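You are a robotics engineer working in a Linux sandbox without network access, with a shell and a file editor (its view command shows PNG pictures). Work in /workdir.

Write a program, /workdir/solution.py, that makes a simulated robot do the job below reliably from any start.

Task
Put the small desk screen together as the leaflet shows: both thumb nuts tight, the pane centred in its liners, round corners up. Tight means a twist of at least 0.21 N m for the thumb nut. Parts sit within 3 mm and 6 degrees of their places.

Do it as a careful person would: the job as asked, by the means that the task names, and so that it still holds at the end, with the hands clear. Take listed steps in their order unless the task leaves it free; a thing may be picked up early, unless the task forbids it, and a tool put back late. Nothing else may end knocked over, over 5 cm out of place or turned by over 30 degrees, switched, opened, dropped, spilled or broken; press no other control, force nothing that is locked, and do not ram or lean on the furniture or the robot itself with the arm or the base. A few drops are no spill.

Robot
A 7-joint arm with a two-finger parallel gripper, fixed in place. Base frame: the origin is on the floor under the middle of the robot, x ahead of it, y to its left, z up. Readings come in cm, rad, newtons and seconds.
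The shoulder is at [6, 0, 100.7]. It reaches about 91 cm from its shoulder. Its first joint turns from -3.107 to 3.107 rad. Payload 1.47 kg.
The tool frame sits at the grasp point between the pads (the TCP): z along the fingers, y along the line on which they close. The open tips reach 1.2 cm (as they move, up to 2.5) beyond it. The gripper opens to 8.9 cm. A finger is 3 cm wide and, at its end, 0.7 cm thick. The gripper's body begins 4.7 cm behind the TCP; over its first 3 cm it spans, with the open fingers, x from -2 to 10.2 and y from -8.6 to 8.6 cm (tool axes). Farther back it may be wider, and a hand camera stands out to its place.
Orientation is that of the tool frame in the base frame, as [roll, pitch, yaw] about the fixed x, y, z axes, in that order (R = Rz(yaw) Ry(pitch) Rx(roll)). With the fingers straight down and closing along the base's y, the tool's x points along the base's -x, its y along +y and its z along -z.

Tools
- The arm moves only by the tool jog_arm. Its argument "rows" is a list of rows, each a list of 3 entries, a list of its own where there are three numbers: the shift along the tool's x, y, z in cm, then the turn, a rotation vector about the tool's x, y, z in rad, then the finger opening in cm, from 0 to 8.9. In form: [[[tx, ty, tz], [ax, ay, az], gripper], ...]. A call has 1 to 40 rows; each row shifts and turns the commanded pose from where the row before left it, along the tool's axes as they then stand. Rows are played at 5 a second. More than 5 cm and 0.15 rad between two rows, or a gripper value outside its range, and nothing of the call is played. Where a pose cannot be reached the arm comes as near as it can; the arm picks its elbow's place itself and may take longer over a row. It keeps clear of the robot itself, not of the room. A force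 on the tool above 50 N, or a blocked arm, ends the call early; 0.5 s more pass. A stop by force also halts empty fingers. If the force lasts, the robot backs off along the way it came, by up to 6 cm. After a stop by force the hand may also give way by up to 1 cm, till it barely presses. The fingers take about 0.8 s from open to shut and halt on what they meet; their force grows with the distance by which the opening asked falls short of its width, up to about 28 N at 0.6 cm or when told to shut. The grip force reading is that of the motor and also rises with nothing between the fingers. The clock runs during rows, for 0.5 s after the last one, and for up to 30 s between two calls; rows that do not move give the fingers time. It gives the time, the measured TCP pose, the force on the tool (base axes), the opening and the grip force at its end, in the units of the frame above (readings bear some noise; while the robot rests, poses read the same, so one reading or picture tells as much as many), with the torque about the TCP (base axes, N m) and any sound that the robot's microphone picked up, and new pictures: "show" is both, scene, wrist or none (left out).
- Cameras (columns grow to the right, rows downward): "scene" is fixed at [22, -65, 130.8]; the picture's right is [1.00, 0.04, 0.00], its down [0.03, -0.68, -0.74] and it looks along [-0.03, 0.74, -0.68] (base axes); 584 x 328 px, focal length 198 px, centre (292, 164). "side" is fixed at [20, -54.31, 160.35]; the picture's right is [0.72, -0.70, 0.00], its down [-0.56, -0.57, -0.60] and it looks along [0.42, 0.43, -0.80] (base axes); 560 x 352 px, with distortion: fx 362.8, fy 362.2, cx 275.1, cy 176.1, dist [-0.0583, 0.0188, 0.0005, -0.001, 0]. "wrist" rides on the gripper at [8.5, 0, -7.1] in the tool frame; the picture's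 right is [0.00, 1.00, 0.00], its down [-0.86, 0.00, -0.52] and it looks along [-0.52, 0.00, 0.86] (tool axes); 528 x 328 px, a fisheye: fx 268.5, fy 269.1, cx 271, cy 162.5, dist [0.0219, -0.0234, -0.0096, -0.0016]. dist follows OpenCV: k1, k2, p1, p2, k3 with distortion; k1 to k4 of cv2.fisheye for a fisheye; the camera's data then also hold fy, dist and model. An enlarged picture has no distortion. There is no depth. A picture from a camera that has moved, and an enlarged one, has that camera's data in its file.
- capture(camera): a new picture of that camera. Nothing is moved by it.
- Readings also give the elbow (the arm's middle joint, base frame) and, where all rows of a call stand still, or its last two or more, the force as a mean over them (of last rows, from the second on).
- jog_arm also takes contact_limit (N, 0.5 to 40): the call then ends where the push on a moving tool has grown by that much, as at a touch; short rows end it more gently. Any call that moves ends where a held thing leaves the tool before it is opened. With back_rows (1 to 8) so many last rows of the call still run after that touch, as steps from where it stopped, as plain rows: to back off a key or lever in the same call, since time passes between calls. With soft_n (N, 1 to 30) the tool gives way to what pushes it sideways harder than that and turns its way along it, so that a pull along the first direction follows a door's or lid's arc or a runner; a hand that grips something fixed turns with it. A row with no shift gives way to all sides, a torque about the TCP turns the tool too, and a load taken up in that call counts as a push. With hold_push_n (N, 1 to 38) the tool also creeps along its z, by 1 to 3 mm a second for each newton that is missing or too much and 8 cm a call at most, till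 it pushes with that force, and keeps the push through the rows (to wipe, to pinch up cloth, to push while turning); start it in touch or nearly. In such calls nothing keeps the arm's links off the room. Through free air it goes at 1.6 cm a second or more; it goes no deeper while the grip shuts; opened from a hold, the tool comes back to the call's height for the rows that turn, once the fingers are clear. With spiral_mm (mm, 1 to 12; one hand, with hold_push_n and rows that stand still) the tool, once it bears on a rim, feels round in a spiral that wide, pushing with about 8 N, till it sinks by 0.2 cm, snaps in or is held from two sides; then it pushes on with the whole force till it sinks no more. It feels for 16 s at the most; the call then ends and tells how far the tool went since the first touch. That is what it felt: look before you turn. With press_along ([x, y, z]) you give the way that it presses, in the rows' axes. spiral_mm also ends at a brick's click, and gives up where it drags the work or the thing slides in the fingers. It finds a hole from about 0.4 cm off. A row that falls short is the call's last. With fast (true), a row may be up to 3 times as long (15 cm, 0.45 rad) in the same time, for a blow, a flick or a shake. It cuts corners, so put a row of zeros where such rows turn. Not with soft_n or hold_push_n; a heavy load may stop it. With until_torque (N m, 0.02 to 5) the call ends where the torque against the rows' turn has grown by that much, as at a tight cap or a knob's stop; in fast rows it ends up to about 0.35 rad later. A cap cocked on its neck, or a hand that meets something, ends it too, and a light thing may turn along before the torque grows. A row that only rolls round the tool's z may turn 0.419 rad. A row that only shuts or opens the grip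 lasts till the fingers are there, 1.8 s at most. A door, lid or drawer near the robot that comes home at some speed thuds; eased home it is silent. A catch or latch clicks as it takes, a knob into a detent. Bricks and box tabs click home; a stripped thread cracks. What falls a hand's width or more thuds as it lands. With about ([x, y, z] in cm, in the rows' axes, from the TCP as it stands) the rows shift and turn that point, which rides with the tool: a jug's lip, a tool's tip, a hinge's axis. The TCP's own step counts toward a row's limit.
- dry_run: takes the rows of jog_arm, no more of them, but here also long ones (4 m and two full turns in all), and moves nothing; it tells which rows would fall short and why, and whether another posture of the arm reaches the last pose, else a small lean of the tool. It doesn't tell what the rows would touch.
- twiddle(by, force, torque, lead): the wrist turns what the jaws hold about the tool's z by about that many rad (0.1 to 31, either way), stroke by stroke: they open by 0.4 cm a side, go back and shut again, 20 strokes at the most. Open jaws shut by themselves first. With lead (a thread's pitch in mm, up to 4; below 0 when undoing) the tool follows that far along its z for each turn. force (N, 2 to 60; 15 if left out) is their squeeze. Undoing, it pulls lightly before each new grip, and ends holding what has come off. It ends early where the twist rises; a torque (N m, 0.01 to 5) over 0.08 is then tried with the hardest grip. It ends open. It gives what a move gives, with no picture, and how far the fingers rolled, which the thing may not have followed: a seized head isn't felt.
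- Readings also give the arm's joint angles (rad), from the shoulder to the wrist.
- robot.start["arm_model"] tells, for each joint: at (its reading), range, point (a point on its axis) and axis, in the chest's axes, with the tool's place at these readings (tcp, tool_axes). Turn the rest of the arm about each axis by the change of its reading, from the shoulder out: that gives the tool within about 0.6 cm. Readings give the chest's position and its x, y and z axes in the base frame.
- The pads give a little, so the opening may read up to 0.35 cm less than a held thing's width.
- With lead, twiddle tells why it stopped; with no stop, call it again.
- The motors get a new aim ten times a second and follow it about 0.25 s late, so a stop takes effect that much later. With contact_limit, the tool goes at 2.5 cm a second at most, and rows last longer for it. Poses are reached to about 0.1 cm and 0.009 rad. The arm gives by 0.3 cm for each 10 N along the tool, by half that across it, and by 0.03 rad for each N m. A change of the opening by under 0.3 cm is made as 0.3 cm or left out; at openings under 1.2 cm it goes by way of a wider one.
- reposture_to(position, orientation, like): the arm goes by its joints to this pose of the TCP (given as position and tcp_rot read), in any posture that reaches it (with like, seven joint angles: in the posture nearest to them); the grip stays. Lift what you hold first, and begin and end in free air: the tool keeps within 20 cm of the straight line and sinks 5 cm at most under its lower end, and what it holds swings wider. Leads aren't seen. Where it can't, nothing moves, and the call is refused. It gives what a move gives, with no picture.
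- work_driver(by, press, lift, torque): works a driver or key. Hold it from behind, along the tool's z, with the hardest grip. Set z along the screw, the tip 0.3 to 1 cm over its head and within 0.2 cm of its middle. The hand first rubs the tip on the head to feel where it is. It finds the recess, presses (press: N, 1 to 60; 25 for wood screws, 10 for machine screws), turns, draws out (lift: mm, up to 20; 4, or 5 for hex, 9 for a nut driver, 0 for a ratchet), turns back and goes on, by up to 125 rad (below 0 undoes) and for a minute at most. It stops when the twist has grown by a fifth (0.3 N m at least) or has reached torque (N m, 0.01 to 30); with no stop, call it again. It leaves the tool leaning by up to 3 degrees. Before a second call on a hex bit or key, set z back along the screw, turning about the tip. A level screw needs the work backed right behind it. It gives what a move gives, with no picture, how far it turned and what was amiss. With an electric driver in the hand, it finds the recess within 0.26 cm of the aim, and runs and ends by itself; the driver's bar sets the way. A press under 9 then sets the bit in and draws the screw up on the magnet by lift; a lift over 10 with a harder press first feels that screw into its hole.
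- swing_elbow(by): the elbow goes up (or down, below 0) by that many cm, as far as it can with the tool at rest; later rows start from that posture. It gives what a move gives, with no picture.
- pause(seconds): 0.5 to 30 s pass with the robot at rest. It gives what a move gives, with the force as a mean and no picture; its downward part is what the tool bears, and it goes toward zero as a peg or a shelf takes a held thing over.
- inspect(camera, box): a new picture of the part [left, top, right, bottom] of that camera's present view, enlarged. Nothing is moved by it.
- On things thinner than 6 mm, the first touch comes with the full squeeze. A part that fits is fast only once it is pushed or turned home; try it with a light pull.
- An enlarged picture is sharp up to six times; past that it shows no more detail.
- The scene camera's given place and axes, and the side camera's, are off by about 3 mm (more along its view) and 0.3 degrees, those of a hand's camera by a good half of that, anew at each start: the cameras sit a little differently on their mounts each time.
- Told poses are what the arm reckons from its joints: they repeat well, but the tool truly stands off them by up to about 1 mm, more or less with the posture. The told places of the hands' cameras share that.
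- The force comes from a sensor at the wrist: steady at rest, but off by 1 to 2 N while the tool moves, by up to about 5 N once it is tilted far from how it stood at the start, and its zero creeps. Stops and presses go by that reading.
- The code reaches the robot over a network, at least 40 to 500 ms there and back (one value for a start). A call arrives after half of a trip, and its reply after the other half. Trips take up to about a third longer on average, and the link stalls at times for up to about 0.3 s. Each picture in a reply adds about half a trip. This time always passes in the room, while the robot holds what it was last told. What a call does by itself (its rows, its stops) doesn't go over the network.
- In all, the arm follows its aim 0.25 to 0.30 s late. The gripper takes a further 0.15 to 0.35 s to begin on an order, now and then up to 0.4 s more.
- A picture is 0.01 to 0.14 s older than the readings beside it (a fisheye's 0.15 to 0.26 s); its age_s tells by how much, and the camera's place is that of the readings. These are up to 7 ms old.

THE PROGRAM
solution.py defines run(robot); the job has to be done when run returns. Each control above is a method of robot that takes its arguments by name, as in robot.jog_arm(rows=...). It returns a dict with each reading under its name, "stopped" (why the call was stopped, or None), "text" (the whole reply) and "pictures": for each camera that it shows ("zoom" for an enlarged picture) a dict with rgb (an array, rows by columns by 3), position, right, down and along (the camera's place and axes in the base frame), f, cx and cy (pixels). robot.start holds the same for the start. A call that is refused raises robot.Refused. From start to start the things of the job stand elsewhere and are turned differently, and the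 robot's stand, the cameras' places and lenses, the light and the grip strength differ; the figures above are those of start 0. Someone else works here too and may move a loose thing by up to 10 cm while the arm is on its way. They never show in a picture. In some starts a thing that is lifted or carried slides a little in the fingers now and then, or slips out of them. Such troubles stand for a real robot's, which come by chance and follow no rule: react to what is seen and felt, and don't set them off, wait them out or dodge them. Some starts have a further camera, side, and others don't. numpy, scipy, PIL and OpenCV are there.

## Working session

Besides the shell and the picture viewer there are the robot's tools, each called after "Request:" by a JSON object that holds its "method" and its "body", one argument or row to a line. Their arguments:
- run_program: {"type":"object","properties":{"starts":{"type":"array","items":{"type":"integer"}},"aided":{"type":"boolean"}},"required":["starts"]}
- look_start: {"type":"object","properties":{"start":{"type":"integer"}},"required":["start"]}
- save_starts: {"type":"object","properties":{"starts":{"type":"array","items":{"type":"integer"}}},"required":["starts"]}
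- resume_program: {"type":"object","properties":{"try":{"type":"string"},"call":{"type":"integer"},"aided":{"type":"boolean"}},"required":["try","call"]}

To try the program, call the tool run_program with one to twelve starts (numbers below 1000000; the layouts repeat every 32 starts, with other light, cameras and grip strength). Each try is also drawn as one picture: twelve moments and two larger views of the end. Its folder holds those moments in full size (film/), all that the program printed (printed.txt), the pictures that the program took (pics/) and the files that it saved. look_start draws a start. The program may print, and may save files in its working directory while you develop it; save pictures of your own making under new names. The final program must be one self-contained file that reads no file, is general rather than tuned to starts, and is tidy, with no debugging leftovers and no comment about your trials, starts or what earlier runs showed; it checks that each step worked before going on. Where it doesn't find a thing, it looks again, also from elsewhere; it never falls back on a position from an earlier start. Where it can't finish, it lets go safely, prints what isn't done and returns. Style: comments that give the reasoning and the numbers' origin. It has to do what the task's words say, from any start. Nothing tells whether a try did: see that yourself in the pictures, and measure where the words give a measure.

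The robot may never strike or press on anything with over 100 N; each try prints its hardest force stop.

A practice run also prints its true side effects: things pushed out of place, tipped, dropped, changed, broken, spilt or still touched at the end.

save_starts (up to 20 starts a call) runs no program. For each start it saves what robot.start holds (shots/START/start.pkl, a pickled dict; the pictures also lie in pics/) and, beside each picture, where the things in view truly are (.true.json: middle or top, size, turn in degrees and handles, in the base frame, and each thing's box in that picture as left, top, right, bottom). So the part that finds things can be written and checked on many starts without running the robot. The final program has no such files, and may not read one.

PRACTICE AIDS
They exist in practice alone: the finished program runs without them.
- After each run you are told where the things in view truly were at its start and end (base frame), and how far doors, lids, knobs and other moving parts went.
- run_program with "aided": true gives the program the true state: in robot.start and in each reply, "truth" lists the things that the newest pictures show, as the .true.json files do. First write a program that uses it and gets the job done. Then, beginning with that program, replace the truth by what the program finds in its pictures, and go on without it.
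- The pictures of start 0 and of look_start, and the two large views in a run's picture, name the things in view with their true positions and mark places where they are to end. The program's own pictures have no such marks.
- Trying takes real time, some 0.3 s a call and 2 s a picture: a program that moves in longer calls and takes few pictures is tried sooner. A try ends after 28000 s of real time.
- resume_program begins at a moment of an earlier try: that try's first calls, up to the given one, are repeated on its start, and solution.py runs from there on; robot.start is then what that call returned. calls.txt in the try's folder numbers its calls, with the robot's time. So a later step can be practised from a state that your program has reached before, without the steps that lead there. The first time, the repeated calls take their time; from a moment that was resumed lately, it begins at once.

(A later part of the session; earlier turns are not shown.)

```bash
cd /workdir && cat src/b_vision.py
```

```text
# ------------------------------------------------------------------ pictures

class Picture:
    """A picture with its camera; `blockers` are (shape, pose) pairs that may hide things in it."""

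    def __init__(self, data, blockers=()):
        self.data, self.blockers = data, list(blockers)
        self.pose = np.eye(4)
        axes = np.array([data["right"], data["down"], data["along"]], float).T
        self.pose[:3, :3] = Rotation.from_matrix(axes).as_matrix()
        self.pose[:3, 3] = self.eye = np.array(data["position"], float)
        self.rgb = np.asarray(data["rgb"])
        self.size = np.array(self.rgb.shape[1::-1])
        self.focal = np.array([data["f"], data.get("fy", data["f"])])
        self.centre = np.array([data["cx"], data["cy"]])
        # A gamma of 0.6 lifts the edges of the black liners to the level of the others.
        self.tone = 255 * (self.rgb.astype(np.float32) / 255) ** np.float32(0.6)
        self.smooth = cv2.GaussianBlur(self.tone, (0, 0), 1.0)
        steps = norm(self.smooth[1:-1:3, 2::3][:, :-1] - self.smooth[1:-1:3, :-2:3][:, :-1], 2) / 2
        self.grain = max(0.4, float(np.median(steps)))
        self.fields = {}

    def project(self, points, camera=None):
        camera = self.pose if camera is None else camera
        local = (np.asarray(points, float) - camera[:3, 3]) @ camera[:3, :3]
        xy, z = local[..., :2], local[..., 2:]
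        model, k = self.data.get("model"), self.data.get("dist")
        if model == "fisheye":
            r = norm(xy, -1)[..., None].clip(1e-9)
            a = np.arctan2(r, z)
            xy = xy / r * a * (1 + k[0] * a ** 2 + k[1] * a ** 4 + k[2] * a ** 6 + k[3] * a ** 8)
        else:
            xy = xy / z.clip(1e-3)
            if k is not None:
                r2 = (xy ** 2).sum(-1)[..., None].clip(max=2)
                xy = xy * (1 + k[0] * r2 + k[1] * r2 ** 2 + k[4] * r2 ** 3)
        return xy * self.focal + self.centre

    def inside(self, pixels, border=3):
        return ((pixels > border) & (pixels < self.size - 1 - border)).all(-1)

    def scale(self, point):
        """Pixels per cm at a point."""
        return self.focal[0] / norm(point - self.eye)

    def sight_axes(self, T):
        """Two level axes and the sight line to a pose: along that, its picture only grows or shrinks."""
        return [*LEVEL, (T[:3, 3] - self.eye) / norm(T[:3, 3] - self.eye)]

    def clear(self, points, margin=0.2):
        """Which points lie in the picture and are not hidden by a blocker."""
        free = self.inside(self.project(points))
        for shape, T in self.blockers:
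            back = inv(T)
            free &= ~shape.hides(carry(back, points), carry(back, self.eye), margin)
        return free

    def edges(self, shape, T):
        """The shape's edge samples that should show: points (own frame), pixels and normals,
        and what part of its whole outline they are."""
        whole = shape.outline(carry(inv(T), self.eye))
        chosen = whole[self.clear(carry(T, shape.points[whole]))]
        points = shape.points[chosen]
        pixels = self.project(carry(T, points))
        along = self.project(carry(T, points + 0.02 * shape.tangents[chosen])) - pixels
        length = norm(along, 1)
        # An edge that is seen nearly end-on has no direction in the picture.
        keep = length > 0.3 * 0.02 * self.scale(carry(T, shape.middle))
        normals = along[keep, ::-1] * (-1, 1) / length[keep, None]
        return points[keep], pixels[keep], normals, len(chosen) / max(1, len(whole))

    def field(self, blur):
        """Edge strength (0 to 1) times the edge's doubled angle, as two channels.

        Doubling makes it blind to which side is brighter, which on metal changes with the light.
        """
        blur = max(0.7, round(blur * 2) / 2)
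        if blur not in self.fields:
            inner = min(blur, 1.5)
            tone = cv2.GaussianBlur(self.tone, (0, 0), inner)
            gx, gy = cv2.Sobel(tone, -1, 1, 0) / 8, cv2.Sobel(tone, -1, 0, 1) / 8
            xx, yy, xy = (gx * gx).sum(2), (gy * gy).sum(2), (gx * gy).sum(2)
            total = xx + yy + (2 + 2 * self.grain) ** 2
            field = np.dstack([(xx - yy) / total, 2 * xy / total])
            # The fingers' own edges are the strongest in the picture, and belong to no part.
            for shape, T in self.blockers:
                for solid in shape.solids if shape.name == "fingers" else ():
                    hull = cv2.convexHull(self.project(carry(T, solid)).clip(-1e4, 1e4).astype(np.int32))
                    cv2.fillConvexPoly(field, hull, 0)
                    cv2.polylines(field, [hull], True, 0, 5)
            self.fields[blur] = cv2.GaussianBlur(field, (0, 0), blur)
        return self.fields[blur]

    def find_edges(self, pixels, normals, span):
        """Along each normal, the offset (px) of the best edge within `span`, and its contrast."""
        offsets = np.arange(-np.ceil(span) - 1, np.ceil(span) + 1.1, 0.5)
        line = pixels[:, None] + offsets[None, :, None] * normals[:, None]
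        aside = (normals[:, ::-1] * (-1.5, 1.5))[:, None]
        profile = sum(lookup(self.smooth, line + k * aside) for k in (-1, 0, 1)) / 3
        slope = norm(profile[:, 2:] - profile[:, :-2], 2)
        offsets = offsets[2:-2]
        peak = (slope[:, 1:-1] >= slope[:, :-2]) & (slope[:, 1:-1] > slope[:, 2:])
        merit = np.sqrt(slope[:, 1:-1]) * peak * np.exp(-(offsets / span) ** 2)
        best, row = merit.argmax(1), np.arange(len(pixels))
        before, at, after = (slope[row, best + k] for k in range(3))
        shift = 0.25 * (before - after) / np.minimum(before - 2 * at + after, -1e-6)
        return offsets[best] + shift.clip(-0.25, 0.25), at * peak[row, best]


def lookup(image, pixels, border=cv2.BORDER_REPLICATE):
    pixels = pixels.astype(np.float32)
    return cv2.remap(image, pixels[..., 0], pixels[..., 1], cv2.INTER_LINEAR, borderMode=border)


def nudged(T, pivot, step):
    """T shifted by step[:3] and turned by step[3:] about `pivot`, all in T's own frame."""
    return T @ pose(pivot + step[:3], step[3:]) @ pose(-pivot)


def scan(shape, starts, pictures, shifts, step, samples=150):
    """Edge agreement of each pose in `starts` under each of `shifts` (base frame)."""
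    scores = np.zeros((len(starts), len(shifts)))
    for row, T in zip(scores, starts):
        count = 0
        for picture in pictures:
            points, _, normals, part = picture.edges(shape, T)
            if len(points) < 10:
                continue
            some = np.linspace(0, len(points) - 1, min(samples, len(points))).astype(int)
            nx, ny = normals[some].T
            field = picture.field(0.45 * step * picture.scale(carry(T, shape.middle)))
            found = lookup(field, picture.project(carry(T, points[some])[None] + shifts[:, None]),
                           cv2.BORDER_CONSTANT)
            row += min(1, 1.5 * part) * (found[..., 0] @ (nx * nx - ny * ny) + found[..., 1] @ (2 * nx * ny))
            count += len(some)
        row /= count + 10
    return scores


def grid(axes, spans, step):
    """Shifts on a grid along the given axes, each out to its span."""
    ranges = [np.arange(-np.floor(s / step), np.floor(s / step) + 0.5) * step for s in spans]
    return np.stack(np.meshgrid(*ranges), -1).reshape(-1, len(spans)) @ np.asarray(axes, float)


class Fit:
    """A fitted pose; `share` of the `count` edge samples in view lie on edges of the pictures."""

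    def __init__(self, T, share, count):
        self.pose, self.share, self.count = T, share, count


def refine(shape, T, pictures, slack, span=0.2, prior=None, pivot=None):
    """Moves the pose until the shape's edges lie on those of the pictures.

    `slack` holds the six spreads (cm, rad; in the shape's frame, about `pivot`) by which the pose
    may differ from `prior`. The search narrows from `span` cm to two pixels.
    """
    pivot = shape.middle if pivot is None else np.asarray(pivot, float)
    prior = T if prior is None else prior
    stiffness = 1 / np.asarray(slack, float)
    hits = count = 0
    for narrowing in (1, 0.7, 0.5, 0.35, 0.25, 0.15, 0):
        slopes, gaps, weights, hits, count = [], [], [], 0, 0
        for picture in pictures:
            points, pixels, normals, _ = picture.edges(shape, T)
            if len(points) < 5:
                continue
            reach = max(2.0, narrowing * span * picture.scale(carry(T, pivot)))
            gap, contrast = picture.find_edges(pixels, normals, reach)
            trust = contrast ** 2 / (contrast ** 2 + (2 + 2 * picture.grain) ** 2)
            moved = [picture.project(carry(nudged(T, pivot, 1e-4 * e), points)) for e in np.eye(6)]
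            slopes.append(np.stack([((m - pixels) * normals).sum(1) / 1e-4 for m in moved], 1) / reach)
            gaps.append(gap / reach)
            weights.append(trust)
            hits += ((abs(gap) < 1.5) & (contrast > 1 + 2.5 * picture.grain)).sum()
            count += len(points)
        if count < 10:
            return Fit(T, 0.0, count)
        J, gap, trust = np.vstack(slopes), np.concatenate(gaps), np.concatenate(weights)
        off = inv(prior @ pose(pivot)) @ T @ pose(pivot)
        off = np.r_[off[:3, 3], rotvec(off)]
        step = np.zeros(6)
        for _ in range(4):
            # Neighbouring samples err alike, so all of them count as about 30 readings.
            w = trust / (1 + ((gap - J @ step) / 0.35) ** 2) * min(1, 30 / count) / 0.25 ** 2
            step = np.linalg.solve(J.T @ (J * w[:, None]) + np.diag(stiffness ** 2),
                                   J.T @ (w * gap) - stiffness ** 2 * off)
        T = nudged(T, pivot, step)
    return Fit(T, hits / count, count)


def locate(shape, starts, pictures, shifts, step, slack, tries=3, pivot=None):
    """The best fit that grows out of the best few cells of a scan."""
    scores = scan(shape, starts, pictures, shifts, step)
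    fits = []
    for _ in range(tries):
        i, j = np.unravel_index(scores.argmax(), scores.shape)
        if scores[i, j] < -1:
            break
        fits.append(refine(shape, pose(shifts[j]) @ starts[i], pictures, slack, 1.5 * step, pivot=pivot))
        scores[max(0, i - 1):i + 2, norm(shifts - shifts[j], 1) < 2.1 * step] = -2
    return max(fits, key=lambda fit: fit.share)


def turned(shape, T, angles, axis=UP):
    """T turned about the shape's middle by each of the angles, round an axis of the base frame."""
    middle = carry(T, shape.middle)
    return [pose(middle, axis * a) @ pose(-middle) @ T for a in angles]


def search(shape, rests, pictures, centre, spans, step, turns, slack, tries=10):
    """Fits of a shape anywhere on a level rectangle, the best first, one for each place.

    `rests` are its ways to lie at the origin, and each may be turned by up to `turns` rad.
    Which edges show depends on the place, so the rectangle is scanned tile by tile.
    """
    angles = np.linspace(0, turns, int(turns * shape.radius / (1.3 * step)) + 1, endpoint=False)
    poses = [pose(turn=UP * a) @ rest for rest in rests for a in angles]
    half = int(min(10, 7 / step))
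    shifts = grid(LEVEL, ((half + 0.1) * step,) * 2, step)
    counts = np.ceil(np.asarray(spans) / ((half + 0.5) * step))
    cells = []
    for tile in np.ndindex(*counts.astype(int)):
        origin = centre + (tile - (counts - 1) / 2) * (2 * half + 1) * step @ LEVEL
        scores = scan(shape, [pose(origin) @ T for T in poses], pictures, shifts, step, 80)
        cells += [(scores[i, j], origin + shifts[j], poses[i]) for j, i in enumerate(scores.argmax(0))]
    cells.sort(key=lambda cell: -cell[0])
    places, fits = [], []
    for _, place, T in cells:
        if len(places) < tries and all(norm(place - other) > 2.1 * step for other in places):
            places.append(place)
            # The scan is too coarse to tell a thing's front from its back: try both.
            near = [a + b for a in (0, np.pi) if a < turns or not a
                    for b in np.array([-0.6, 0, 0.6] if turns else [0]) * step / shape.radius]
            fit = locate(shape, turned(shape, pose(place) @ T, near), pictures,
                         grid(LEVEL, (step, step), step / 2), step / 2, slack, 2)
            # A sliver at the border matches any straight line: two thirds have to be in view.
            fit.share *= min(1, 1.5 * max(picture.edges(shape, fit.pose)[3] for picture in pictures))
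            fits.append(fit)
    kept = []
    for fit in sorted(fits, key=lambda fit: -fit.share):
        if all(norm(carry(fit.pose, shape.middle) - carry(other.pose, shape.middle)) > 0.6 * shape.radius
               for other in kept):
            kept.append(fit)
    return kept
```

```bash
cd /workdir && cat src/c_arm.py
```

```text
# ------------------------------------------------------------------ the arm

OPEN = 8.9


class Arm:
    """Moves the tool to poses of the base frame and takes pictures with the hand's camera."""

    def __init__(self, robot):
        self.robot = robot
        self.opening = OPEN
        self.note(robot.start)
        self.aim = self.tool.copy()
        self.lens = Picture(robot.start["pictures"]["wrist"])
        self.mount = inv(self.tool) @ self.lens.pose
        model = robot.start["arm_model"]
        joints, tcp = np.array(model["point"]), np.array(model["tcp"])
        self.shoulder = np.array(robot.start["chest position"]) + joints[1]
        self.span = norm(joints[3] - joints[1]) + norm(joints[5] - joints[3])
        wrist = np.array(model["tool_axes"]) @ (joints[5] - tcp)
        self.wrist_aside, self.wrist_back = norm(wrist[:2]), -wrist[2]

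    def note(self, reply):
        self.reply = reply
        self.tool = np.eye(4)
        self.tool[:3, :3] = Rotation.from_euler("xyz", reply["tcp_rot"]).as_matrix()
        self.tool[:3, 3] = reply["position"]
        self.width = reply["width"]
        self.force = np.array(reply["wrist_force"], float)
        return reply

    def spare(self, T):
        """Reach left over at a pose (cm). The wrist circles the tool's axis, and takes the
        place on that circle that is nearest to the shoulder."""
        s = carry(inv(T), self.shoulder)
        return self.span - np.hypot(norm(s[:2]) - self.wrist_aside, s[2] + self.wrist_back)

    def wind(self, T):
        """The last joint's angle from its end of travel, 0 to 2 pi, in the plain posture."""
        s = carry(inv(T), self.shoulder)
        return np.arctan2(s[1], s[0]) % (2 * np.pi)

    def bearing(self, T):
        return np.arctan2(T[1, 3] - self.shoulder[1], T[0, 3] - self.shoulder[0])

    def within_reach(self, T, spare):
        """T drawn in toward the robot, on its level, until that much reach is left over."""
        inward = pose(-0.1 * np.array([np.cos(self.bearing(T)), np.sin(self.bearing(T)), 0]))
        for _ in range(400):
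            if self.spare(T) >= spare:
                break
            T = inward @ T
        return T

    def path(self, goal, step, wind=None):
        """Poses on the way to `goal`, straight as far as the reach allows, with a soft start and stop.

        The hand turns the way round that keeps the last joint in its range, or that arrives at
        `wind`. A small turn may overrun the range; the arm makes up for that with its elbow.
        """
        start = self.aim
        now = np.pi - self.reply["joint angles"][6]
        now += wrap(self.wind(start) - now)
        if wind is None:
            turn = wrap(self.wind(goal) - now)
            wind = now + turn if abs(turn) < 0.3 and abs(now + turn - np.pi) < np.pi + 0.3 else self.wind(goal)
        rough = wind - now + wrap(self.bearing(goal) - self.bearing(start))
        yaw = rough + wrap(heading(goal @ inv(start)) - rough)
        tilt = rotvec(inv(start) @ pose(turn=(0, 0, -yaw)) @ goal)
        shift = goal[:3, 3] - start[:3, 3]
        # 0.11 rad a row, sped up by 0.3 in mid-way, stays under the limit of 0.15 rad.
        count = int(np.ceil(max(norm(shift) / step, (abs(yaw) + norm(tilt)) / 0.11, 1)))
        spare = min(1.0, self.spare(start), self.spare(goal)) - 0.05
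        poses = []
        for t in np.arange(1, count + 1) / count:
            t -= 0.3 * np.sin(2 * np.pi * t) / (2 * np.pi)
            T = pose(turn=(0, 0, yaw * t)) @ start @ pose(turn=tilt * t)
            T[:3, 3] = start[:3, 3] + shift * t
            poses.append(self.within_reach(T, spare))
        return poses

    def play(self, poses, **options):
        """Plays a list of poses. True if all were played, False if a touch ended it."""
        for first in range(0, len(poses), 40):
            rows = []
            for T in poses[first:first + 40]:
                row = inv(self.aim) @ T
                rows.append([row[:3, 3].tolist(), rotvec(row).tolist(), self.opening])
                self.aim = T
            reply = self.note(self.robot.jog_arm(rows=rows, **options))
            if "out of reach" in reply["text"]:
                self.aim = self.tool.copy()
                raise Trouble("the arm fell short of a pose")
            if reply["stopped"]:
                self.aim = self.tool.copy()
                return False
        return True

    def move(self, goal, via=(), wind=None, guard=None):
        """A move through free air; with `guard` it is slow, and a push of that many N ends it."""
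        options = {"contact_limit": guard} if guard else {}
        for T in [*via, goal]:
            if self.spare(T) < 0.15:
                raise Trouble("a pose is out of reach")
            poses = self.path(T, 0.5 if guard else 3.0, wind)
            if not self.play(poses + poses[-1:] * (T is goal), **options):
                raise Trouble("a move was stopped: %s" % self.reply["stopped"])
        # Rows are relative, so keep the reckoned aim tied to the readings. These scatter round
        # the aim by up to 0.1 cm; only a part of so small a difference is taken over.
        off = inv(self.aim) @ self.tool
        part = 1.0 if norm(off[:3, 3]) > 0.25 or norm(rotvec(off)) > 0.02 else 0.25
        self.aim = self.aim @ pose(part * off[:3, 3], part * rotvec(off))

    def settle(self, goal, point=(0, 0, 0), within=0.03):
        """Brings `point` (tool frame) to its place at `goal`, sideways to within `within` cm.

        The arm ignores steps under 0.1 cm, so each correction is made as a hop from above.
        """
        wanted = carry(goal, point)
        self.move(raised(goal, 0.25), guard=8)
        self.play([pose(wanted - carry(raised(self.tool, -0.25), point)) @ raised(self.aim, -0.25)] * 2)
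        for _ in range(3):
            miss = wanted - carry(self.tool, point)
            if norm(miss[:2]) < within:
                break
            aim = pose(0.7 * miss) @ self.aim
            self.play([raised(aim, 0.25), aim, aim])

    def feel(self, shift, limit, step=0.2):
        """Shifts the tool (base frame) until it is pushed back by `limit` N. True at a touch."""
        count = int(np.ceil(norm(shift) / step))
        poses = [pose(np.asarray(shift) * k / count) @ self.aim for k in range(1, count + 1)]
        return not self.play(poses, contact_limit=limit)

    def spiral(self, push, width):
        """Feels round on a rim, `width` mm wide, until the held part sinks; then pushes it home."""
        down = self.tool[:3, :3].T @ DOWN
        self.note(self.robot.jog_arm(rows=[[[0, 0, 0], [0, 0, 0], self.opening]] * 10, hold_push_n=push,
                                     spiral_mm=width, press_along=down.tolist()))
        self.aim = self.tool.copy()

    def grip(self, opening):
        self.opening = float(opening)
        self.play([self.aim] * 2)
        return self.width

    def rise(self, height, guard=None):
        """Goes straight up by `height`, or as far as the reach allows."""
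        while height > 0.2 and self.spare(raised(self.aim, height)) < 0.3:
            height -= 0.2
        if height > 0.2:
            self.move(raised(self.aim, height), guard=guard)

    def picture(self, points=None, blockers=()):
        """The hand camera's whole view, or the part of it round `points`, enlarged."""
        if points is None:
            data = self.robot.capture(camera="wrist")["pictures"]["wrist"]
        else:
            pixels = self.lens.project(points, self.tool @ self.mount)
            low, high = pixels.min(0), pixels.max(0)
            # 88 px is a sixth of the width, past which enlarging shows no more.
            half = np.clip((high - low).max() / 2, 44, self.lens.size.min() // 2)
            middle = np.clip((low + high) / 2, half, self.lens.size - half)
            frame = [int(v) for v in (*(middle - half), *(middle + half))]
            data = self.robot.inspect(camera="wrist", box=frame)["pictures"]["zoom"]
        picture = Picture(data, blockers)
        picture.tool = picture.pose @ inv(self.mount)
        picture.width = self.width  # DEV
        picture.blockers.append((fingers(round(self.width, 1)), picture.tool))
        return picture
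```

```bash
cd /workdir && cat src/d_scene.py
```

```text
# ------------------------------------------------------------------ finding things

DESK = 75.0
RESTING = (2, 2, 0.25, 0.004, 0.004, 0.3)
SURE, VERY_SURE = 0.68, 0.78


class Thing:
    def __init__(self, shape, T):
        self.shape, self.pose = shape, T

    def middle(self):
        return carry(self.pose, self.shape.middle)


class Scene:
    """What is known of the desk: the big things, the loose parts and the parts that are mounted."""

    def __init__(self, arm):
        self.arm = arm
        self.plate = self.tray = self.pane = None
        self.loose, self.mounted, self.ruled_out = [], [], []
        self.load = None

    def assembly(self):
        return joined(PLATE.name, [(PLATE, np.eye(4))] + self.mounted)

    def room(self, tool, opening, but=None):
        """Distance from the hand at this pose to the nearest known thing."""
        things = [(t.shape, t.pose) for t in self.loose + [self.pane] if t is not None and t is not but]
        things += [(shape, self.plate @ T) for shape, T in self.mounted]
        points = [carry(inv(tool) @ T, shape.points[::3]) for shape, T in things
                  if norm(carry(T, shape.middle) - tool[:3, 3]) < shape.radius + 18]
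        if not points:
            return 9.0
        return min(part.distance(np.vstack(points)).min() for part in (fingers(round(opening, 1)), BODY))

    def picture(self, points=None, blockers=()):
        """A picture, with what the hand holds among the things that hide others."""
        if self.load:
            blockers = [*blockers, (self.load.shape, self.arm.tool @ inv(self.load.pose))]
        return self.arm.picture(points, blockers)

    def travel(self, goal, wind=None):
        """Goes to `goal` up, across and down: over the small things, and if need be over the pane."""
        arm = self.arm
        for height in (9.5, 20):
            via = []
            for T in (arm.aim, goal):
                lowest = carry(T, fingers(round(arm.width, 1)).corners)[:, 2].min()
                if self.load:
                    lowest = min(lowest, carry(T @ inv(self.load.pose), self.load.shape.corners)[:, 2].min())
                via.append(arm.within_reach(raised(T, max(0, DESK + height - lowest)), 0.4))
            if norm(via[0][:3, 3] - arm.aim[:3, 3]) > 0.3:
                arm.move(via[0])
            if min(self.room(T, arm.width) for T in arm.path(via[1], 3.0, wind)) > 1.0:
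                break
        arm.move(goal, via=via[1:] if norm(via[1][:3, 3] - goal[:3, 3]) > 0.1 else (), wind=wind)

    def view(self, target, distance, side=None, slant=0.0):
        """Aims the camera at `target` from the bearing `side`, `slant` off the vertical.

        Where that is out of reach, the camera looks from a place nearer to the robot.
        """
        arm = self.arm
        if not self.load:
            arm.opening = OPEN
        outward = arm.bearing(pose(target))
        way = pose(turn=UP * (outward if side is None else side))
        eye = target + carry(way, (distance * np.sin(slant), 0, distance * np.cos(slant)))
        while True:
            along = (target - eye) / norm(target - eye)
            right = np.cross(along, way[:3, 0])
            right /= norm(right)
            camera = pose(eye)
            camera[:3, :3] = np.c_[right, np.cross(along, right), along]
            if arm.spare(camera @ inv(arm.mount)) > 1.0:
                break
            eye = eye - (np.cos(outward), np.sin(outward), 0.3)
        self.travel(camera @ inv(arm.mount))

    def sweep(self):
        """Wide pictures of the desk within reach, each with the middle of what it shows."""
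        for bearing, across in ((0, 0), (-0.65, 1), (0.5, 0), (-0.4, 0), (0.6, -1), (-0.9, 1), (0, 1), (0.9, 0)):
            reach = 70 if across else 57
            target = np.r_[self.arm.shoulder[:2] + reach * np.array([np.cos(bearing), np.sin(bearing)]), DESK]
            if across:
                self.view(target + 6 * UP, 42, bearing + across * 2.2, 0.65)
            else:
                self.view(target, 42)
            yield target, self.picture()

    def find_big(self, *shapes):
        """Poses of big things; each is found in a wide picture and confirmed from another place."""
        found = {}
        for target, wide in self.sweep():
            for shape in shapes:
                if shape in found:
                    continue
                turns = np.pi if shape in (TRAY, PANE) else 2 * np.pi
                rest = pose(UP * {PANE: 1.2, TRAY: 0}.get(shape, 0.2))
                fit = search(shape, [rest], [wide], target, (28, 34), 1.5, turns, RESTING, 6)[0]
                show(shape.name, wide, (shape, fit))  # DEV
                if fit.share > SURE:
                    fit = self.confirm(shape, fit.pose)
                    if fit.share > VERY_SURE:
                        found[shape] = fit.pose
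            if len(found) == len(shapes):
                return [found[shape] for shape in shapes]
        raise Trouble("not found: " + ", ".join(shape.name for shape in shapes if shape not in found))

    def facing(self, T):
        """The bearing of that side of an upright pane which is turned to the robot's front."""
        front = np.r_[self.arm.shoulder[:2] + (30, 0), 0] - T[:3, 3]
        return heading(T) + np.pi / 2 * np.sign(T[:2, 1] @ front[:2])

    def confirm(self, shape, T):
        if shape is PANE:
            self.view(carry(T, shape.middle), 34, self.facing(T), 0.7)
        else:
            self.view(carry(T, shape.middle), 33)
        picture = self.picture(shape.frame(T, 1.5))
        starts = turned(shape, T, [-0.04, 0, 0.04] + [np.pi] * (shape not in (TRAY, PANE)))
        fit = locate(shape, starts, [picture], grid(picture.sight_axes(T), (1.7, 1.7, 0.9), 0.4), 0.4, RESTING)
        show(shape.name, picture, (shape, fit))  # DEV
        return fit

    def survey(self):
        self.plate, self.tray, pane = self.find_big(PLATE, TRAY, PANE)
        self.pane = Thing(PANE, pane)

    def find_plate(self):
        self.plate, = self.find_big(self.assembly())

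    def find_parts(self):
        """Lists the loose parts on the tray."""
        centre = np.r_[self.tray[:2, 3], self.plate[2, 3] + 0.2]
        self.view(centre, 30)
        picture = self.picture(TRAY.frame(self.tray, 1))
        self.loose = []
        for shape, step, turns in ((CLAMP, 0.6, 2 * np.pi), (NUT, 0.3, 0), (LINER, 0.3, np.pi)):
            missing = 2 - sum(other is shape for other, _ in self.mounted)
            if not missing:
                continue
            rest = pose(-shape.middle * (1, 1, 0))
            fits = search(shape, [rest], [picture], centre, (14, 14), step, turns, RESTING)
            show(shape.name, picture, *[(shape, f) for f in fits[:missing]])  # DEV
            self.loose += [Thing(shape, fit.pose) for fit in fits[:missing] if fit.share > SURE]

    def next_loose(self, shape):
        for attempt in range(2):
            for thing in self.loose:
                if thing.shape is shape:
                    return thing
            if not attempt:
                self.find_parts()
        raise Trouble("no %s was found" % shape.name)
```

```bash
cd /workdir && cat src/e_job.py; cat dev/debug.py dev/resume.py lg.sh tr.sh
```

```text
# ------------------------------------------------------------------ the job

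HELD = np.array([0.5, 0.25, 0.5, 0.008, 0.15, 0.008])
HELD_PANE = np.array([0.01, 0.25, 0.01, 0.004, 0.001, 0.008])
POCKET = pose((0, SLOT_Y, SLOT_FLOOR))
PANE_HOME = pose((0, STUD_Y + SLOT_Y, PLATE_TOP + SLOT_FLOOR + LINER_FLOOR))
THREAD, PITCH, TIGHT = 0.75, 0.125, 0.3
QUARTER = np.pi / 2


class Job:
    def __init__(self, robot):
        self.robot = robot
        self.arm = Arm(robot)
        self.scene = Scene(self.arm)
        self.width = 0.0

    @property
    def hold(self):
        """The tool's pose in the frame of the part that it holds."""
        return self.scene.load.pose

    def reachable(self, tool, lift):
        return min(self.arm.spare(tool), self.arm.spare(raised(tool, lift))) > 0.7

    # ---- taking a part

    def check_hold(self, fresh=False):
        """Measures how the part sits in the fingers."""
        arm, load = self.arm, self.scene.load
        shape, T = load.shape, arm.tool @ inv(load.pose)
        if abs(arm.width - self.width) > 0.4:
            raise Trouble("the %s is not between the fingers" % shape.name)
        if shape is PANE:
            picture, loose, pitches = arm.picture(carry(arm.tool, box(-4, 9, -4, 4, -1, 3))), HELD_PANE, [0]
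        else:
            picture, loose, pitches = arm.picture(shape.frame(T, 1.2)), HELD, np.arange(-3, 4) * 0.1
        axes = abs(load.pose[:3, :3])
        slack = np.r_[axes @ loose[:3], axes @ loose[3:]]
        starts = [arm.tool @ pose((0, 0, 1.5), (0, a, 0)) @ pose((0, 0, -1.5)) @ inv(load.pose) for a in pitches]
        fit = locate(PINCHED_LINER if shape is LINER else shape, starts, [picture],
                     grid(T[:3, :3].T, 1.8 * slack[:3], 0.15), 0.15, slack, pivot=carry(load.pose, (0, 0, 1.5)))
        show('held', picture, (shape, fit))  # DEV
        if fit.share < 0.6:
            raise Trouble("the %s is not seen in the fingers" % shape.name)
        change = inv(load.pose) @ inv(fit.pose) @ picture.tool
        log('   in hand change', change[:3, 3], np.degrees(rotvec(change)))  # DEV
        if fresh or shape is not LINER or norm(change[:3, 3]) > 0.3 or norm(rotvec(change)) > 0.04:
            load.pose = load.pose @ change

    def fetch(self, shape, grasps, width, clear):
        """Takes a loose part. `grasps` are (cost, tool pose in the part's frame) pairs."""
        arm, scene = self.arm, self.scene
        opening = width + 1.2
        for _ in range(6):
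            thing = scene.next_loose(shape)
            options = [(cost + 2 * max(0, 0.6 - scene.room(thing.pose @ G, opening, thing))
                        + 0.05 * abs(np.cos(arm.wind(thing.pose @ G) / 2)), k)
                       for k, (cost, G) in enumerate(grasps) if self.reachable(thing.pose @ G, clear + 1)]
            if not options:
                raise Trouble("the %s cannot be reached" % shape.name)
            G = grasps[min(options)[1]][1]
            arm.opening = opening
            scene.travel(raised(thing.pose @ G, clear))
            picture = scene.picture(shape.frame(thing.pose, 1.5))
            slack = (1, 1, 0.15, 0.004, 0.004, 0.001 if shape is NUT else 0.2)
            starts = turned(shape, thing.pose, [0] if shape is NUT else [-0.1, 0, 0.1])
            fit = locate(shape, starts, [picture], grid(picture.sight_axes(thing.pose), (1, 1, 0.7), 0.2), 0.2, slack)
            show(shape.name, picture, (shape, fit))  # DEV
            if fit.share > SURE:
                break
            scene.loose = []
        else:
            raise Trouble("the %s was not where it had been seen" % shape.name)
        scene.loose.remove(thing)
        self.take(shape, fit.pose, G, width, clear)

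    def take(self, shape, T, G, width, clear):
        arm = self.arm
        arm.move(raised(T @ G, clear))
        arm.move(T @ G, guard=6)
        arm.grip(0)
        self.width, self.scene.load = width, Thing(shape, inv(T) @ arm.tool)
        self.check_hold(fresh=True)

    def let_go(self, rise):
        arm = self.arm
        arm.grip(self.width + 1.0)
        self.scene.load = None
        arm.rise(rise)

    # ---- putting a part in

    def two_views(self, hover, aside, points, blockers=()):
        """Pictures of a place from both sides of a hovering pose, with the hand turned as it will
        be when it puts the part in: the camera's error is then the same for part and place."""
        pictures = []
        for side in (1, -1):
            T = hover @ pose((0, side * aside, 0))
            while self.arm.spare(T) < 0.4:
                T = T @ pose((0, -0.3 * side, 0))
            if pictures:
                self.arm.move(T)
            else:
                self.scene.travel(T)
            pictures.append(self.scene.picture(points, blockers))
        return pictures

    def measure(self, shape, T, pictures, pivot, span=0.6, turn=0.03, least=SURE):
        fit = locate(shape, [T], pictures, grid(np.eye(3), (span, span, min(span, 0.31)), 0.15), 0.15,
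                     (span, span, 0.3, 0.004, 0.004, turn), pivot=pivot)
        for picture in pictures: show('at_' + shape.name, picture, (shape, fit))  # DEV
        log('   vs expected', ps(inv(T) @ fit.pose))  # DEV
        if fit.share < least:
            raise Trouble("the %s is not where it was" % shape.name)
        return fit.pose

    def lower(self, home, entry, push, within):
        """Lowers the held part to `home`; it begins to engage `entry` cm above it."""
        arm = self.arm
        self.check_hold()
        goal = home @ self.hold
        arm.move(raised(goal, arm.aim[2, 3] - goal[2, 3]))
        arm.settle(raised(goal, entry + 0.6), inv(self.hold)[:3, 3])
        free, left = arm.force, entry + 0.6
        for attempt in range(5):
            side = (arm.force - free) * (1, 1, 0)
            if norm(side) > 1:
                arm.play([pose(side * 0.1 / norm(side)) @ raised(arm.aim, 0.1)])
            arm.feel(DOWN * (left + 0.5), 4 if left > entry - 0.5 else 6, 0.15)
            before, left = left, arm.tool[2, 3] - goal[2, 3]
            log('TOUCH left', left, arm.force - free)  # DEV
            if left < within:
                return
            if before - left < 0.15:
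                arm.spiral(push, 3)
                left = arm.tool[2, 3] - goal[2, 3]
                log('SPIRAL left', arm.tool[:3, 3] - goal[:3, 3], np.degrees(rotvec(arm.tool @ inv(goal))))  # DEV
                arm.move(pose(carry(arm.tool @ inv(self.hold), (0, 0, 0.4)) - home[:3, 3]) @ goal)
                left += 0.4
        raise Trouble("the %s does not go in" % self.scene.load.shape.name)

    def check_place(self, shape, home, picture, slide=0.3):
        """How a part that was let go sits, against its `home`."""
        starts = [raised(home, h) for h in np.arange(-0.15, 1.6, 0.15)]
        slack = (0.3, 0.3, 1, 0.02, 0.02, 0.001 if shape is NUT else 0.05)
        fit = locate(shape, starts, [picture], grid(LEVEL, (slide, slide), 0.15), 0.15, slack)
        show('placed', picture, (shape, fit))  # DEV
        off = inv(home) @ fit.pose
        log('   PLACED off', ps(off))  # DEV
        if fit.share < 0.6:
            raise Trouble("the %s is not seen in its place" % shape.name)
        return off

    # ---- the leaflet's steps

    def mount_clamp(self, seat):
        arm, scene = self.arm, self.scene
        if not scene.load:
            grasps = [(abs(t), grasp((0, 5.7, 1.5), -QUARTER, 3.3, t)) for t in np.arange(-0.2, 0.5, 0.02)]
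            self.fetch(CLAMP, [g for g in grasps if self.reachable(scene.plate @ seat @ g[1], 3.7)], 3.3, 6)
        place = scene.plate @ seat
        pictures = self.two_views(raised(place @ self.hold, 3.5), 3.5, carry(place, box(-4, 4, -3, 9, 0, 3)))
        scene.plate = self.measure(PLATE, scene.plate, pictures, carry(seat, 2 * UP))
        home = scene.plate @ seat
        self.lower(home, STUD_TOP, 8, 0.5)
        self.let_go(6.5)
        off = self.check_place(CLAMP, home, scene.picture(CLAMP.frame(home, 1)))
        if norm(off[:3, 3]) > 0.3 or norm(rotvec(off)) > 0.04:
            raise Trouble("the clamp does not lie flat between its ribs")
        scene.mounted.append((CLAMP, seat))

    def lean_in(self, T, side, lift):
        """The least tilt toward the robot, about a part's origin, that brings a tool pose in reach."""
        axis = pose(turn=UP * self.arm.bearing(T))[:3, 1]
        for tilt in np.arange(0, 0.1, 0.005):
            leaned = pose(T[:3, 3], -axis * tilt) @ pose(-T[:3, 3]) @ T @ side
            if self.reachable(leaned, lift):
                break
        return leaned

    def mount_nut(self, seat):
        arm, scene = self.arm, self.scene
        if not scene.load:
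            self.fetch(NUT, [(abs(t), grasp((0, 0, 0.6), a, 2.8, t)) for a in np.arange(12) * np.pi / 6
                             for t in (0, 0.1, 0.2)], 2.8, 3.5)
        clamp = scene.plate @ seat
        side = -QUARTER if clamp[0, 1] > 0 else QUARTER
        scene.load.pose = pose(turn=UP * (side - np.arctan2(self.hold[1, 0], self.hold[0, 0]))) @ self.hold
        hover = arm.within_reach(raised(clamp @ self.hold, 7.2), 1.0)
        pictures = self.two_views(hover, 3, carry(clamp, box(-3.5, 3.5, -3, 3, 0, 2.5)))
        clamp = self.measure(CLAMP, clamp, pictures, (0, 0, 1), least=0.55)
        for picture in pictures:
            picture.blockers.append((CLAMP, raised(clamp, -0.25)))
        stud = self.measure(STUD, clamp, pictures, (0, 0, 2), 0.15, 0.001, least=0.55)
        home = raised(stud, FLANGE + THREAD)
        tilted = self.lean_in(home, self.hold, 1.6)
        self.lower(tilted @ inv(self.hold), STUD_TOP - FLANGE - THREAD, 5, 0.3)
        axis = flat(*carry(arm.tool, (0, 0, fingertip(2.8) + 0.6))[:2], home[2, 3], 0)
        self.let_go(0)
        self.screw_down(axis)
        arm.move(raised(arm.aim, 3.5))
        home = raised(clamp, FLANGE)
        off = self.check_place(NUT, home, scene.picture(NUT.frame(home, 1.5), [(CLAMP, raised(clamp, -0.25))]), 0.45)
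        if off[2, 3] > 0.3:
            raise Trouble("the thumb nut is not down on its clamp")
        scene.mounted.append((NUT, seat @ pose(UP * FLANGE)))

    def screw_down(self, axis):
        """Turns a nut until it is tight; `axis` is its pose where the thread begins."""
        arm = self.arm
        stroke, rolled = 1.8, 0.0
        bearing = arm.bearing(axis)
        wind = stroke + 0.3 if arm.wind(arm.tool) < np.pi else 2 * np.pi - 0.3
        while rolled < 2 * THREAD / PITCH * 2 * np.pi:
            sunk = min(THREAD, rolled / (2 * np.pi) * PITCH)
            G = grasp((0, 0, NUT_TOP - 0.6), bearing + np.pi + wind, 2.8)
            arm.opening = 3.8
            arm.move(self.lean_in(raised(axis, -sunk), G, 0), wind=wind)
            reply = arm.note(self.robot.twiddle(by=stroke, lead=10 * PITCH, torque=TIGHT))
            arm.aim = arm.tool.copy()
            if "twist at the wrist rose" in reply["text"]:
                arm.opening = 3.8
                return
            rolled += stroke
        raise Trouble("the thumb nut does not get tight")

    def mount_liner(self, seat):
        arm, scene = self.arm, self.scene
        home = scene.plate @ seat @ POCKET
        side = -QUARTER if home[0, 1] > 0 else QUARTER
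        if not scene.load:
            tilt = next((t for t in np.arange(0, 0.4, 0.02)
                         if self.reachable(home @ grasp((0, 0, 3.8), side, 2.2, t), 4.8)), 0.4)
            self.fetch(LINER, [(t - tilt, grasp((0, 0, 3.8 + 1.3 * t), a, 2.2, t)) for a in (-QUARTER, QUARTER)
                               for t in tilt + np.arange(0, 0.2, 0.04)], 2.2, 3.5)
        if self.hold[1, 0] * side < 0:
            scene.load.pose = pose(turn=UP * np.pi) @ self.hold
        clamp = scene.plate @ seat
        pictures = self.two_views(raised(home @ self.hold, 5.2), 3.2, carry(clamp, box(-2.5, 2.5, 2, 8.5, 1, 7)),
                                  [(NUT, raised(clamp, FLANGE))])
        clamp = self.measure(CLAMP, clamp, pictures, (0, SLOT_Y, 6), least=0.6)
        home = clamp @ POCKET
        self.lower(home, CLAMP_TOP - SLOT_FLOOR, 12, 0.4)
        self.let_go(3)
        off = self.check_place(LINER, home, scene.picture(LINER.frame(home, 1.5), [(CLAMP, clamp)]))
        if off[2, 3] > 0.2:
            raise Trouble("the liner is not down in its clamp")
        scene.mounted.append((LINER, seat @ POCKET))

    def pane_grasps(self):
        """Grasps on the middle of the top edge, as deep as the hand's body allows."""
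        for tilt in np.arange(0, 0.9, 0.04):
            body = carry(grasp((0, 0, 0), 0, 0.6, tilt), BODY.corners)[:, 2].min()
            depth = min(body - 1.2, 5.0)
            for side in (0, np.pi):
                back = min(depth, 2.0) * np.tan(tilt) * np.cos(side)
                yield grasp((-back, 0, PANE_TOP - depth), side, 0.6, tilt)

    def pane_home(self, G):
        """The pane's home for a grasp: of its two ways round, the one that is easier to reach."""
        homes = [self.scene.plate @ PANE_HOME @ pose(turn=UP * a) for a in (0, np.pi)]
        return max(homes, key=lambda home: self.arm.spare(raised(home @ G, 5)))

    def take_pane(self):
        arm, scene = self.arm, self.scene
        fit = scene.confirm(PANE, scene.pane.pose)
        T = scene.pane.pose = fit.pose if fit.share > VERY_SURE else scene.find_big(PANE)[0]
        G = next((G for G in self.pane_grasps()
                  if self.reachable(T @ G, 6) and self.reachable(self.pane_home(G) @ G, 5)), None)
        if G is None:
            raise Trouble("the pane cannot be reached")
        clear = PANE_TOP + 1 - carry(G, fingers(3.5).corners)[:, 2].min()
        arm.opening = 3.5
        scene.travel(max((raised(T @ G, clear) @ pose((0, y, 0)) for y in (-2.5, 2.5)), key=arm.spare))
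        picture = scene.picture()
        fit = locate(PANE, turned(PANE, T, (-0.02, 0, 0.02)), [picture], grid([T[:3, 1]], [0.6], 0.2), 0.2,
                     (0.03, 0.5, 0.1, 0.02, 0.004, 0.03))
        show('pane_near', picture, (PANE, fit))  # DEV
        log('   vs expected', ps(inv(T) @ fit.pose), 'tilt', np.degrees(np.pi - lean(G)))  # DEV
        if fit.share < 0.55:
            raise Trouble("the pane is not where it was")
        self.take(PANE, fit.pose, G, 0.6, clear)
        scene.pane = None
        arm.move(raised(arm.aim, 5), guard=15)

    def mount_pane(self, _):
        arm, scene = self.arm, self.scene
        if not scene.load:
            self.take_pane()
        holders = joined("assembly", scene.mounted)
        hover = raised(self.pane_home(self.hold) @ self.hold, 6.5)
        inward = [raised(T, hover[2, 3] - T[2, 3]) for T in (arm.aim, hover)]
        for T in inward:
            T[:2, 3] -= (T[:2, 3] - arm.shoulder[:2]) * max(0, 1 - 48 / norm(T[:2, 3] - arm.shoulder[:2]))
        arm.move(inward[1], via=inward[:1])
        pictures = self.two_views(arm.within_reach(hover, 0.8), 4.5, holders.frame(scene.plate, 1))
        scene.plate = self.measure(holders, scene.plate, pictures, (0, 2.4, 7), least=0.5)
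        home = self.pane_home(self.hold)
        self.lower(home, LINER_TOP - LINER_FLOOR, 12, 0.8)
        for _ in range(4):
            arm.feel(DOWN * 1.0, 7, 0.15)
            released = arm.tool.copy()
            self.let_go(7)
            scene.pane = Thing(PANE, home)
            off = self.check_pane(home)
            if abs(off[0, 3]) < 0.12 and abs(off[2, 3]) < 0.25:
                return
            half = home[:3, 0] * off[0, 3] / 2
            arm.opening = 3.5
            scene.travel(raised(pose(half) @ released, 6))
            arm.move(pose(half) @ released, guard=6)
            arm.grip(0)
            arm.move(raised(arm.aim, 0.6), guard=15)
            arm.move(pose(-2 * half) @ arm.aim, guard=10)
        raise Trouble("the pane is not centred")

    def check_pane(self, home):
        """How the pane sits against its place on the plate, both taken from one picture."""
        scene = self.scene
        scene.view(carry(home, (0, 0, 5)), 36, scene.facing(home), 0.8)
        picture = scene.picture(np.vstack([PANE.frame(home, 2), PLATE.frame(scene.plate, 1)]))
        picture.blockers.append((joined("holders", scene.mounted), scene.plate))
        fit = locate(PANE, [home], [picture], grid(home[:3, [0, 2]].T, (3, 1), 0.3), 0.3, (3, 0.2, 0.5, 0.02, 0.03, 0.01))
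        show('pane_in', picture, (PANE, fit))  # DEV
        if fit.share < SURE:
            raise Trouble("the pane is not seen in its liners")
        picture.blockers[-1] = (PANE, fit.pose)
        plate = self.measure(scene.assembly(), scene.plate, [picture], (0, 2.4, 3), least=0.5)
        off = inv(home) @ scene.plate @ inv(plate) @ fit.pose
        log('   PANE off', ps(off), np.degrees(rotvec(off)))  # DEV
        return off

    def recover(self):
        arm, scene = self.arm, self.scene
        if scene.load and abs(arm.grip(0) - self.width) > 0.4:
            scene.load = None
        if not scene.load:
            arm.grip(min(OPEN, arm.width + 1))
            scene.loose = []
        arm.rise(6)
        if not scene.load:
            scene.view(carry(scene.tray, (0, -10, 0)), 45)  # DEV
            show('after', scene.picture())  # DEV
        if not (scene.load and scene.load.shape is PANE):
            fit = scene.confirm(scene.assembly(), scene.plate)
            if fit.share > SURE:
                scene.plate = fit.pose
            else:
                scene.find_plate()

    def carry_out(self, step, seat):
        for attempt in range(3):
            try:
                return step(seat)
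            except Trouble as trouble:
                print("Trouble: %s" % trouble)
                log(self.arm.reply['text'].replace('\n', ' | '))  # DEV
                self.recover()
        raise Trouble("gave up")


def run(robot):
    job = Job(robot)
    job.scene.survey()
    for step in (job.mount_clamp, job.mount_nut, job.mount_liner):
        for seat in SEATS:
            job.carry_out(step, seat)
    job.carry_out(job.mount_pane, None)


# ---- development hooks
import pickle,sys
np.set_printoptions(precision=2,suppress=True,linewidth=220)
PICS=[];VERBOSE=globals().get("VERBOSE",True)
def ps(T): return f"{T[:3,3].round(2).tolist()} yaw {np.degrees(heading(T)):.1f} lean {np.degrees(lean(T)):.1f}"
def log(*a): print(*[round(float(x),2) if isinstance(x,float) else x for x in a],flush=True)
class Spy:
    def __init__(s,r):
        s.r=r;s.start=r.start;s.Refused=r.Refused;s.n=0
        if 'arm_model' not in r.start or 'wrist' not in r.start.get('pictures',{}):
            s.start=dict(r.start);s.start.update(r.pause(seconds=.5));s.start['pictures']=r.capture(camera='wrist')['pictures']
            s.start['arm_model']={'at': [1.13481, -0.281, -0.54751, 2.07258, -0.15062, 1.31476, -2.49826], 'range': [[-3.05433, 3.05433], [-2.02458, 2.05949], [-3.05433, 3.05433], [-0.05236, 3.15905], [-3.05433, 3.05433], [-1.65806, 3.10669], [-3.05433, 3.05433]], 'point': [[6.0, 0.0, 0.0], [6.0, 0.0, 0.0], [2.57, -7.37, 28.15], [6.87, -4.62, 29.39], [35.62, 15.5, 28.09], [35.62, 15.5, 28.09], [41.69, 20.04, 18.38]], 'axis': [[0.0, 0.0, 1.0], [-0.9065, 0.4223, 0.0], [-0.1171, -0.2514, 0.9608], [-0.5627, 0.8139, 0.1444], [0.7738, 0.5801, -0.2545], [-0.6, 0.8, -0.0008], [-0.0006, -0.0014, -1.0]], 'slides': [False, False, False, False, False, False, False], 'tcp': [41.69, 20.02,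 3.4], 'tool_axes': [[-1.0, -0.0003, 0.0006], [-0.0003, 1.0, -0.0014], [-0.0006, -0.0014, -1.0]]}
    def __getattr__(s,name):
        f=getattr(s.r,name)
        def call(**k):
            s.n+=1;o=f(**k)
            if VERBOSE and "position" in o and name not in('capture','inspect'):
                extra=[x for x in o['text'].split('\n') if not x.startswith(('t:','position','tcp_rot','wrist_','width','grip_f','joint','elbow','chest'))]
                opt={a:b for a,b in k.items() if a not in('rows','like','position','orientation')}
                if name!='jog_arm' or opt or extra and 'mean force' not in extra[0] or VERBOSE>1: print(f"  #{s.n} {name[:4]} n={len(k.get('rows',[]))} {opt or ''} t={o['t']} p={o['position']} F={o['wrist_force']} T={o['wrist_torque']} w={o['width']} g={o['grip_force']} q3,7={o['joint angles'][2]:.1f},{o['joint angles'][6]:.1f}",extra or '',flush=True)
            return o
        return call
def overlay(pic,items,text=''):
    im=pic.tone.clip(0,255).astype(np.uint8).copy()
    for k,(shape,T) in enumerate(items):
        for u in pic.edges(shape,T)[1]: cv2.circle(im,(int(u[0]*16),int(u[1]*16)),12,[(255,0,0),(0,200,0),(0,80,255)][k%3],-1,cv2.LINE_AA,4)
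    cv2.putText(im,text,(3,im.shape[0]-6),0,.5,(255,0,255),2)
    return im
NAMES={}
def show(tag,pic,*fits):
    n=len(PICS)
    PICS.append(dict(tag=tag,data=pic.data,tool=getattr(pic,'tool',None),width=getattr(pic,'width',None),fits=[(s.name,f.pose,f.share,f.count) for s,f in fits],blockers=[(s.name,T) for s,T in pic.blockers]))
    cv2.imwrite(f'o{n:03d}_{tag}.jpg',overlay(pic,[(s,f.pose) for s,f in fits],f'{n} {tag} '+' '.join(f'{f.share:.2f}' for s,f in fits))[:,:,::-1])
    for s,f in fits: log(f'FIT {n} {tag} {s.name} {ps(f.pose)} share {f.share:.2f} n {f.count}')
_run=run
def run(robot):
    sys.stdout=open('log.txt','w')
    try: _run(Spy(robot))
    except Exception:
        import traceback;traceback.print_exc(file=sys.stdout)
    finally: pickle.dump(PICS,open('pics.pkl','wb'))

def run(robot):
    job = Job(robot); scene = job.scene
    scene.mounted = [(sh, seat @ T) for sh, T in ((CLAMP, np.eye(4)), (NUT, pose(UP * FLANGE)), (LINER, POCKET)) for seat in SEATS][:STAGE]
    scene.plate = pose((0,0,-100))
    scene.plate, scene.tray, pane = scene.find_big(scene.assembly(), TRAY, PANE)
    scene.pane = Thing(PANE, pane)
    for step, seat in ([(st, seat) for st in (job.mount_clamp, job.mount_nut, job.mount_liner) for seat in SEATS] + [(job.mount_pane, None)])[STAGE:]:
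        job.carry_out(step, seat)
#!/bin/sh
sed 's/the force on the tool changed by as much.*got/contact/; s/q3,7=/q/; s/; the commanded pose is now the measured one//' /workdir/runs/$1/log.txt | cut -c1-${2:-200} | grep -v '^ *File\|~~~\|\^^^'
#!/bin/sh
# tr.sh RUN [before] [width]: the log round each trouble
sed 's/the force on the tool changed by as much.*got/contact/; s/q3,7=/q/; s/; the commanded pose is now the measured one//; s/ | joint angles.*chest axes: \[\[[^|]*//' /workdir/runs/$1/log.txt | grep -v '^ *File\|~~~\|\^^^\|twid' | grep -m${4:-2} -B${2:-8} -A1 'Trouble\|Error' | cut -c1-${3:-230}
```

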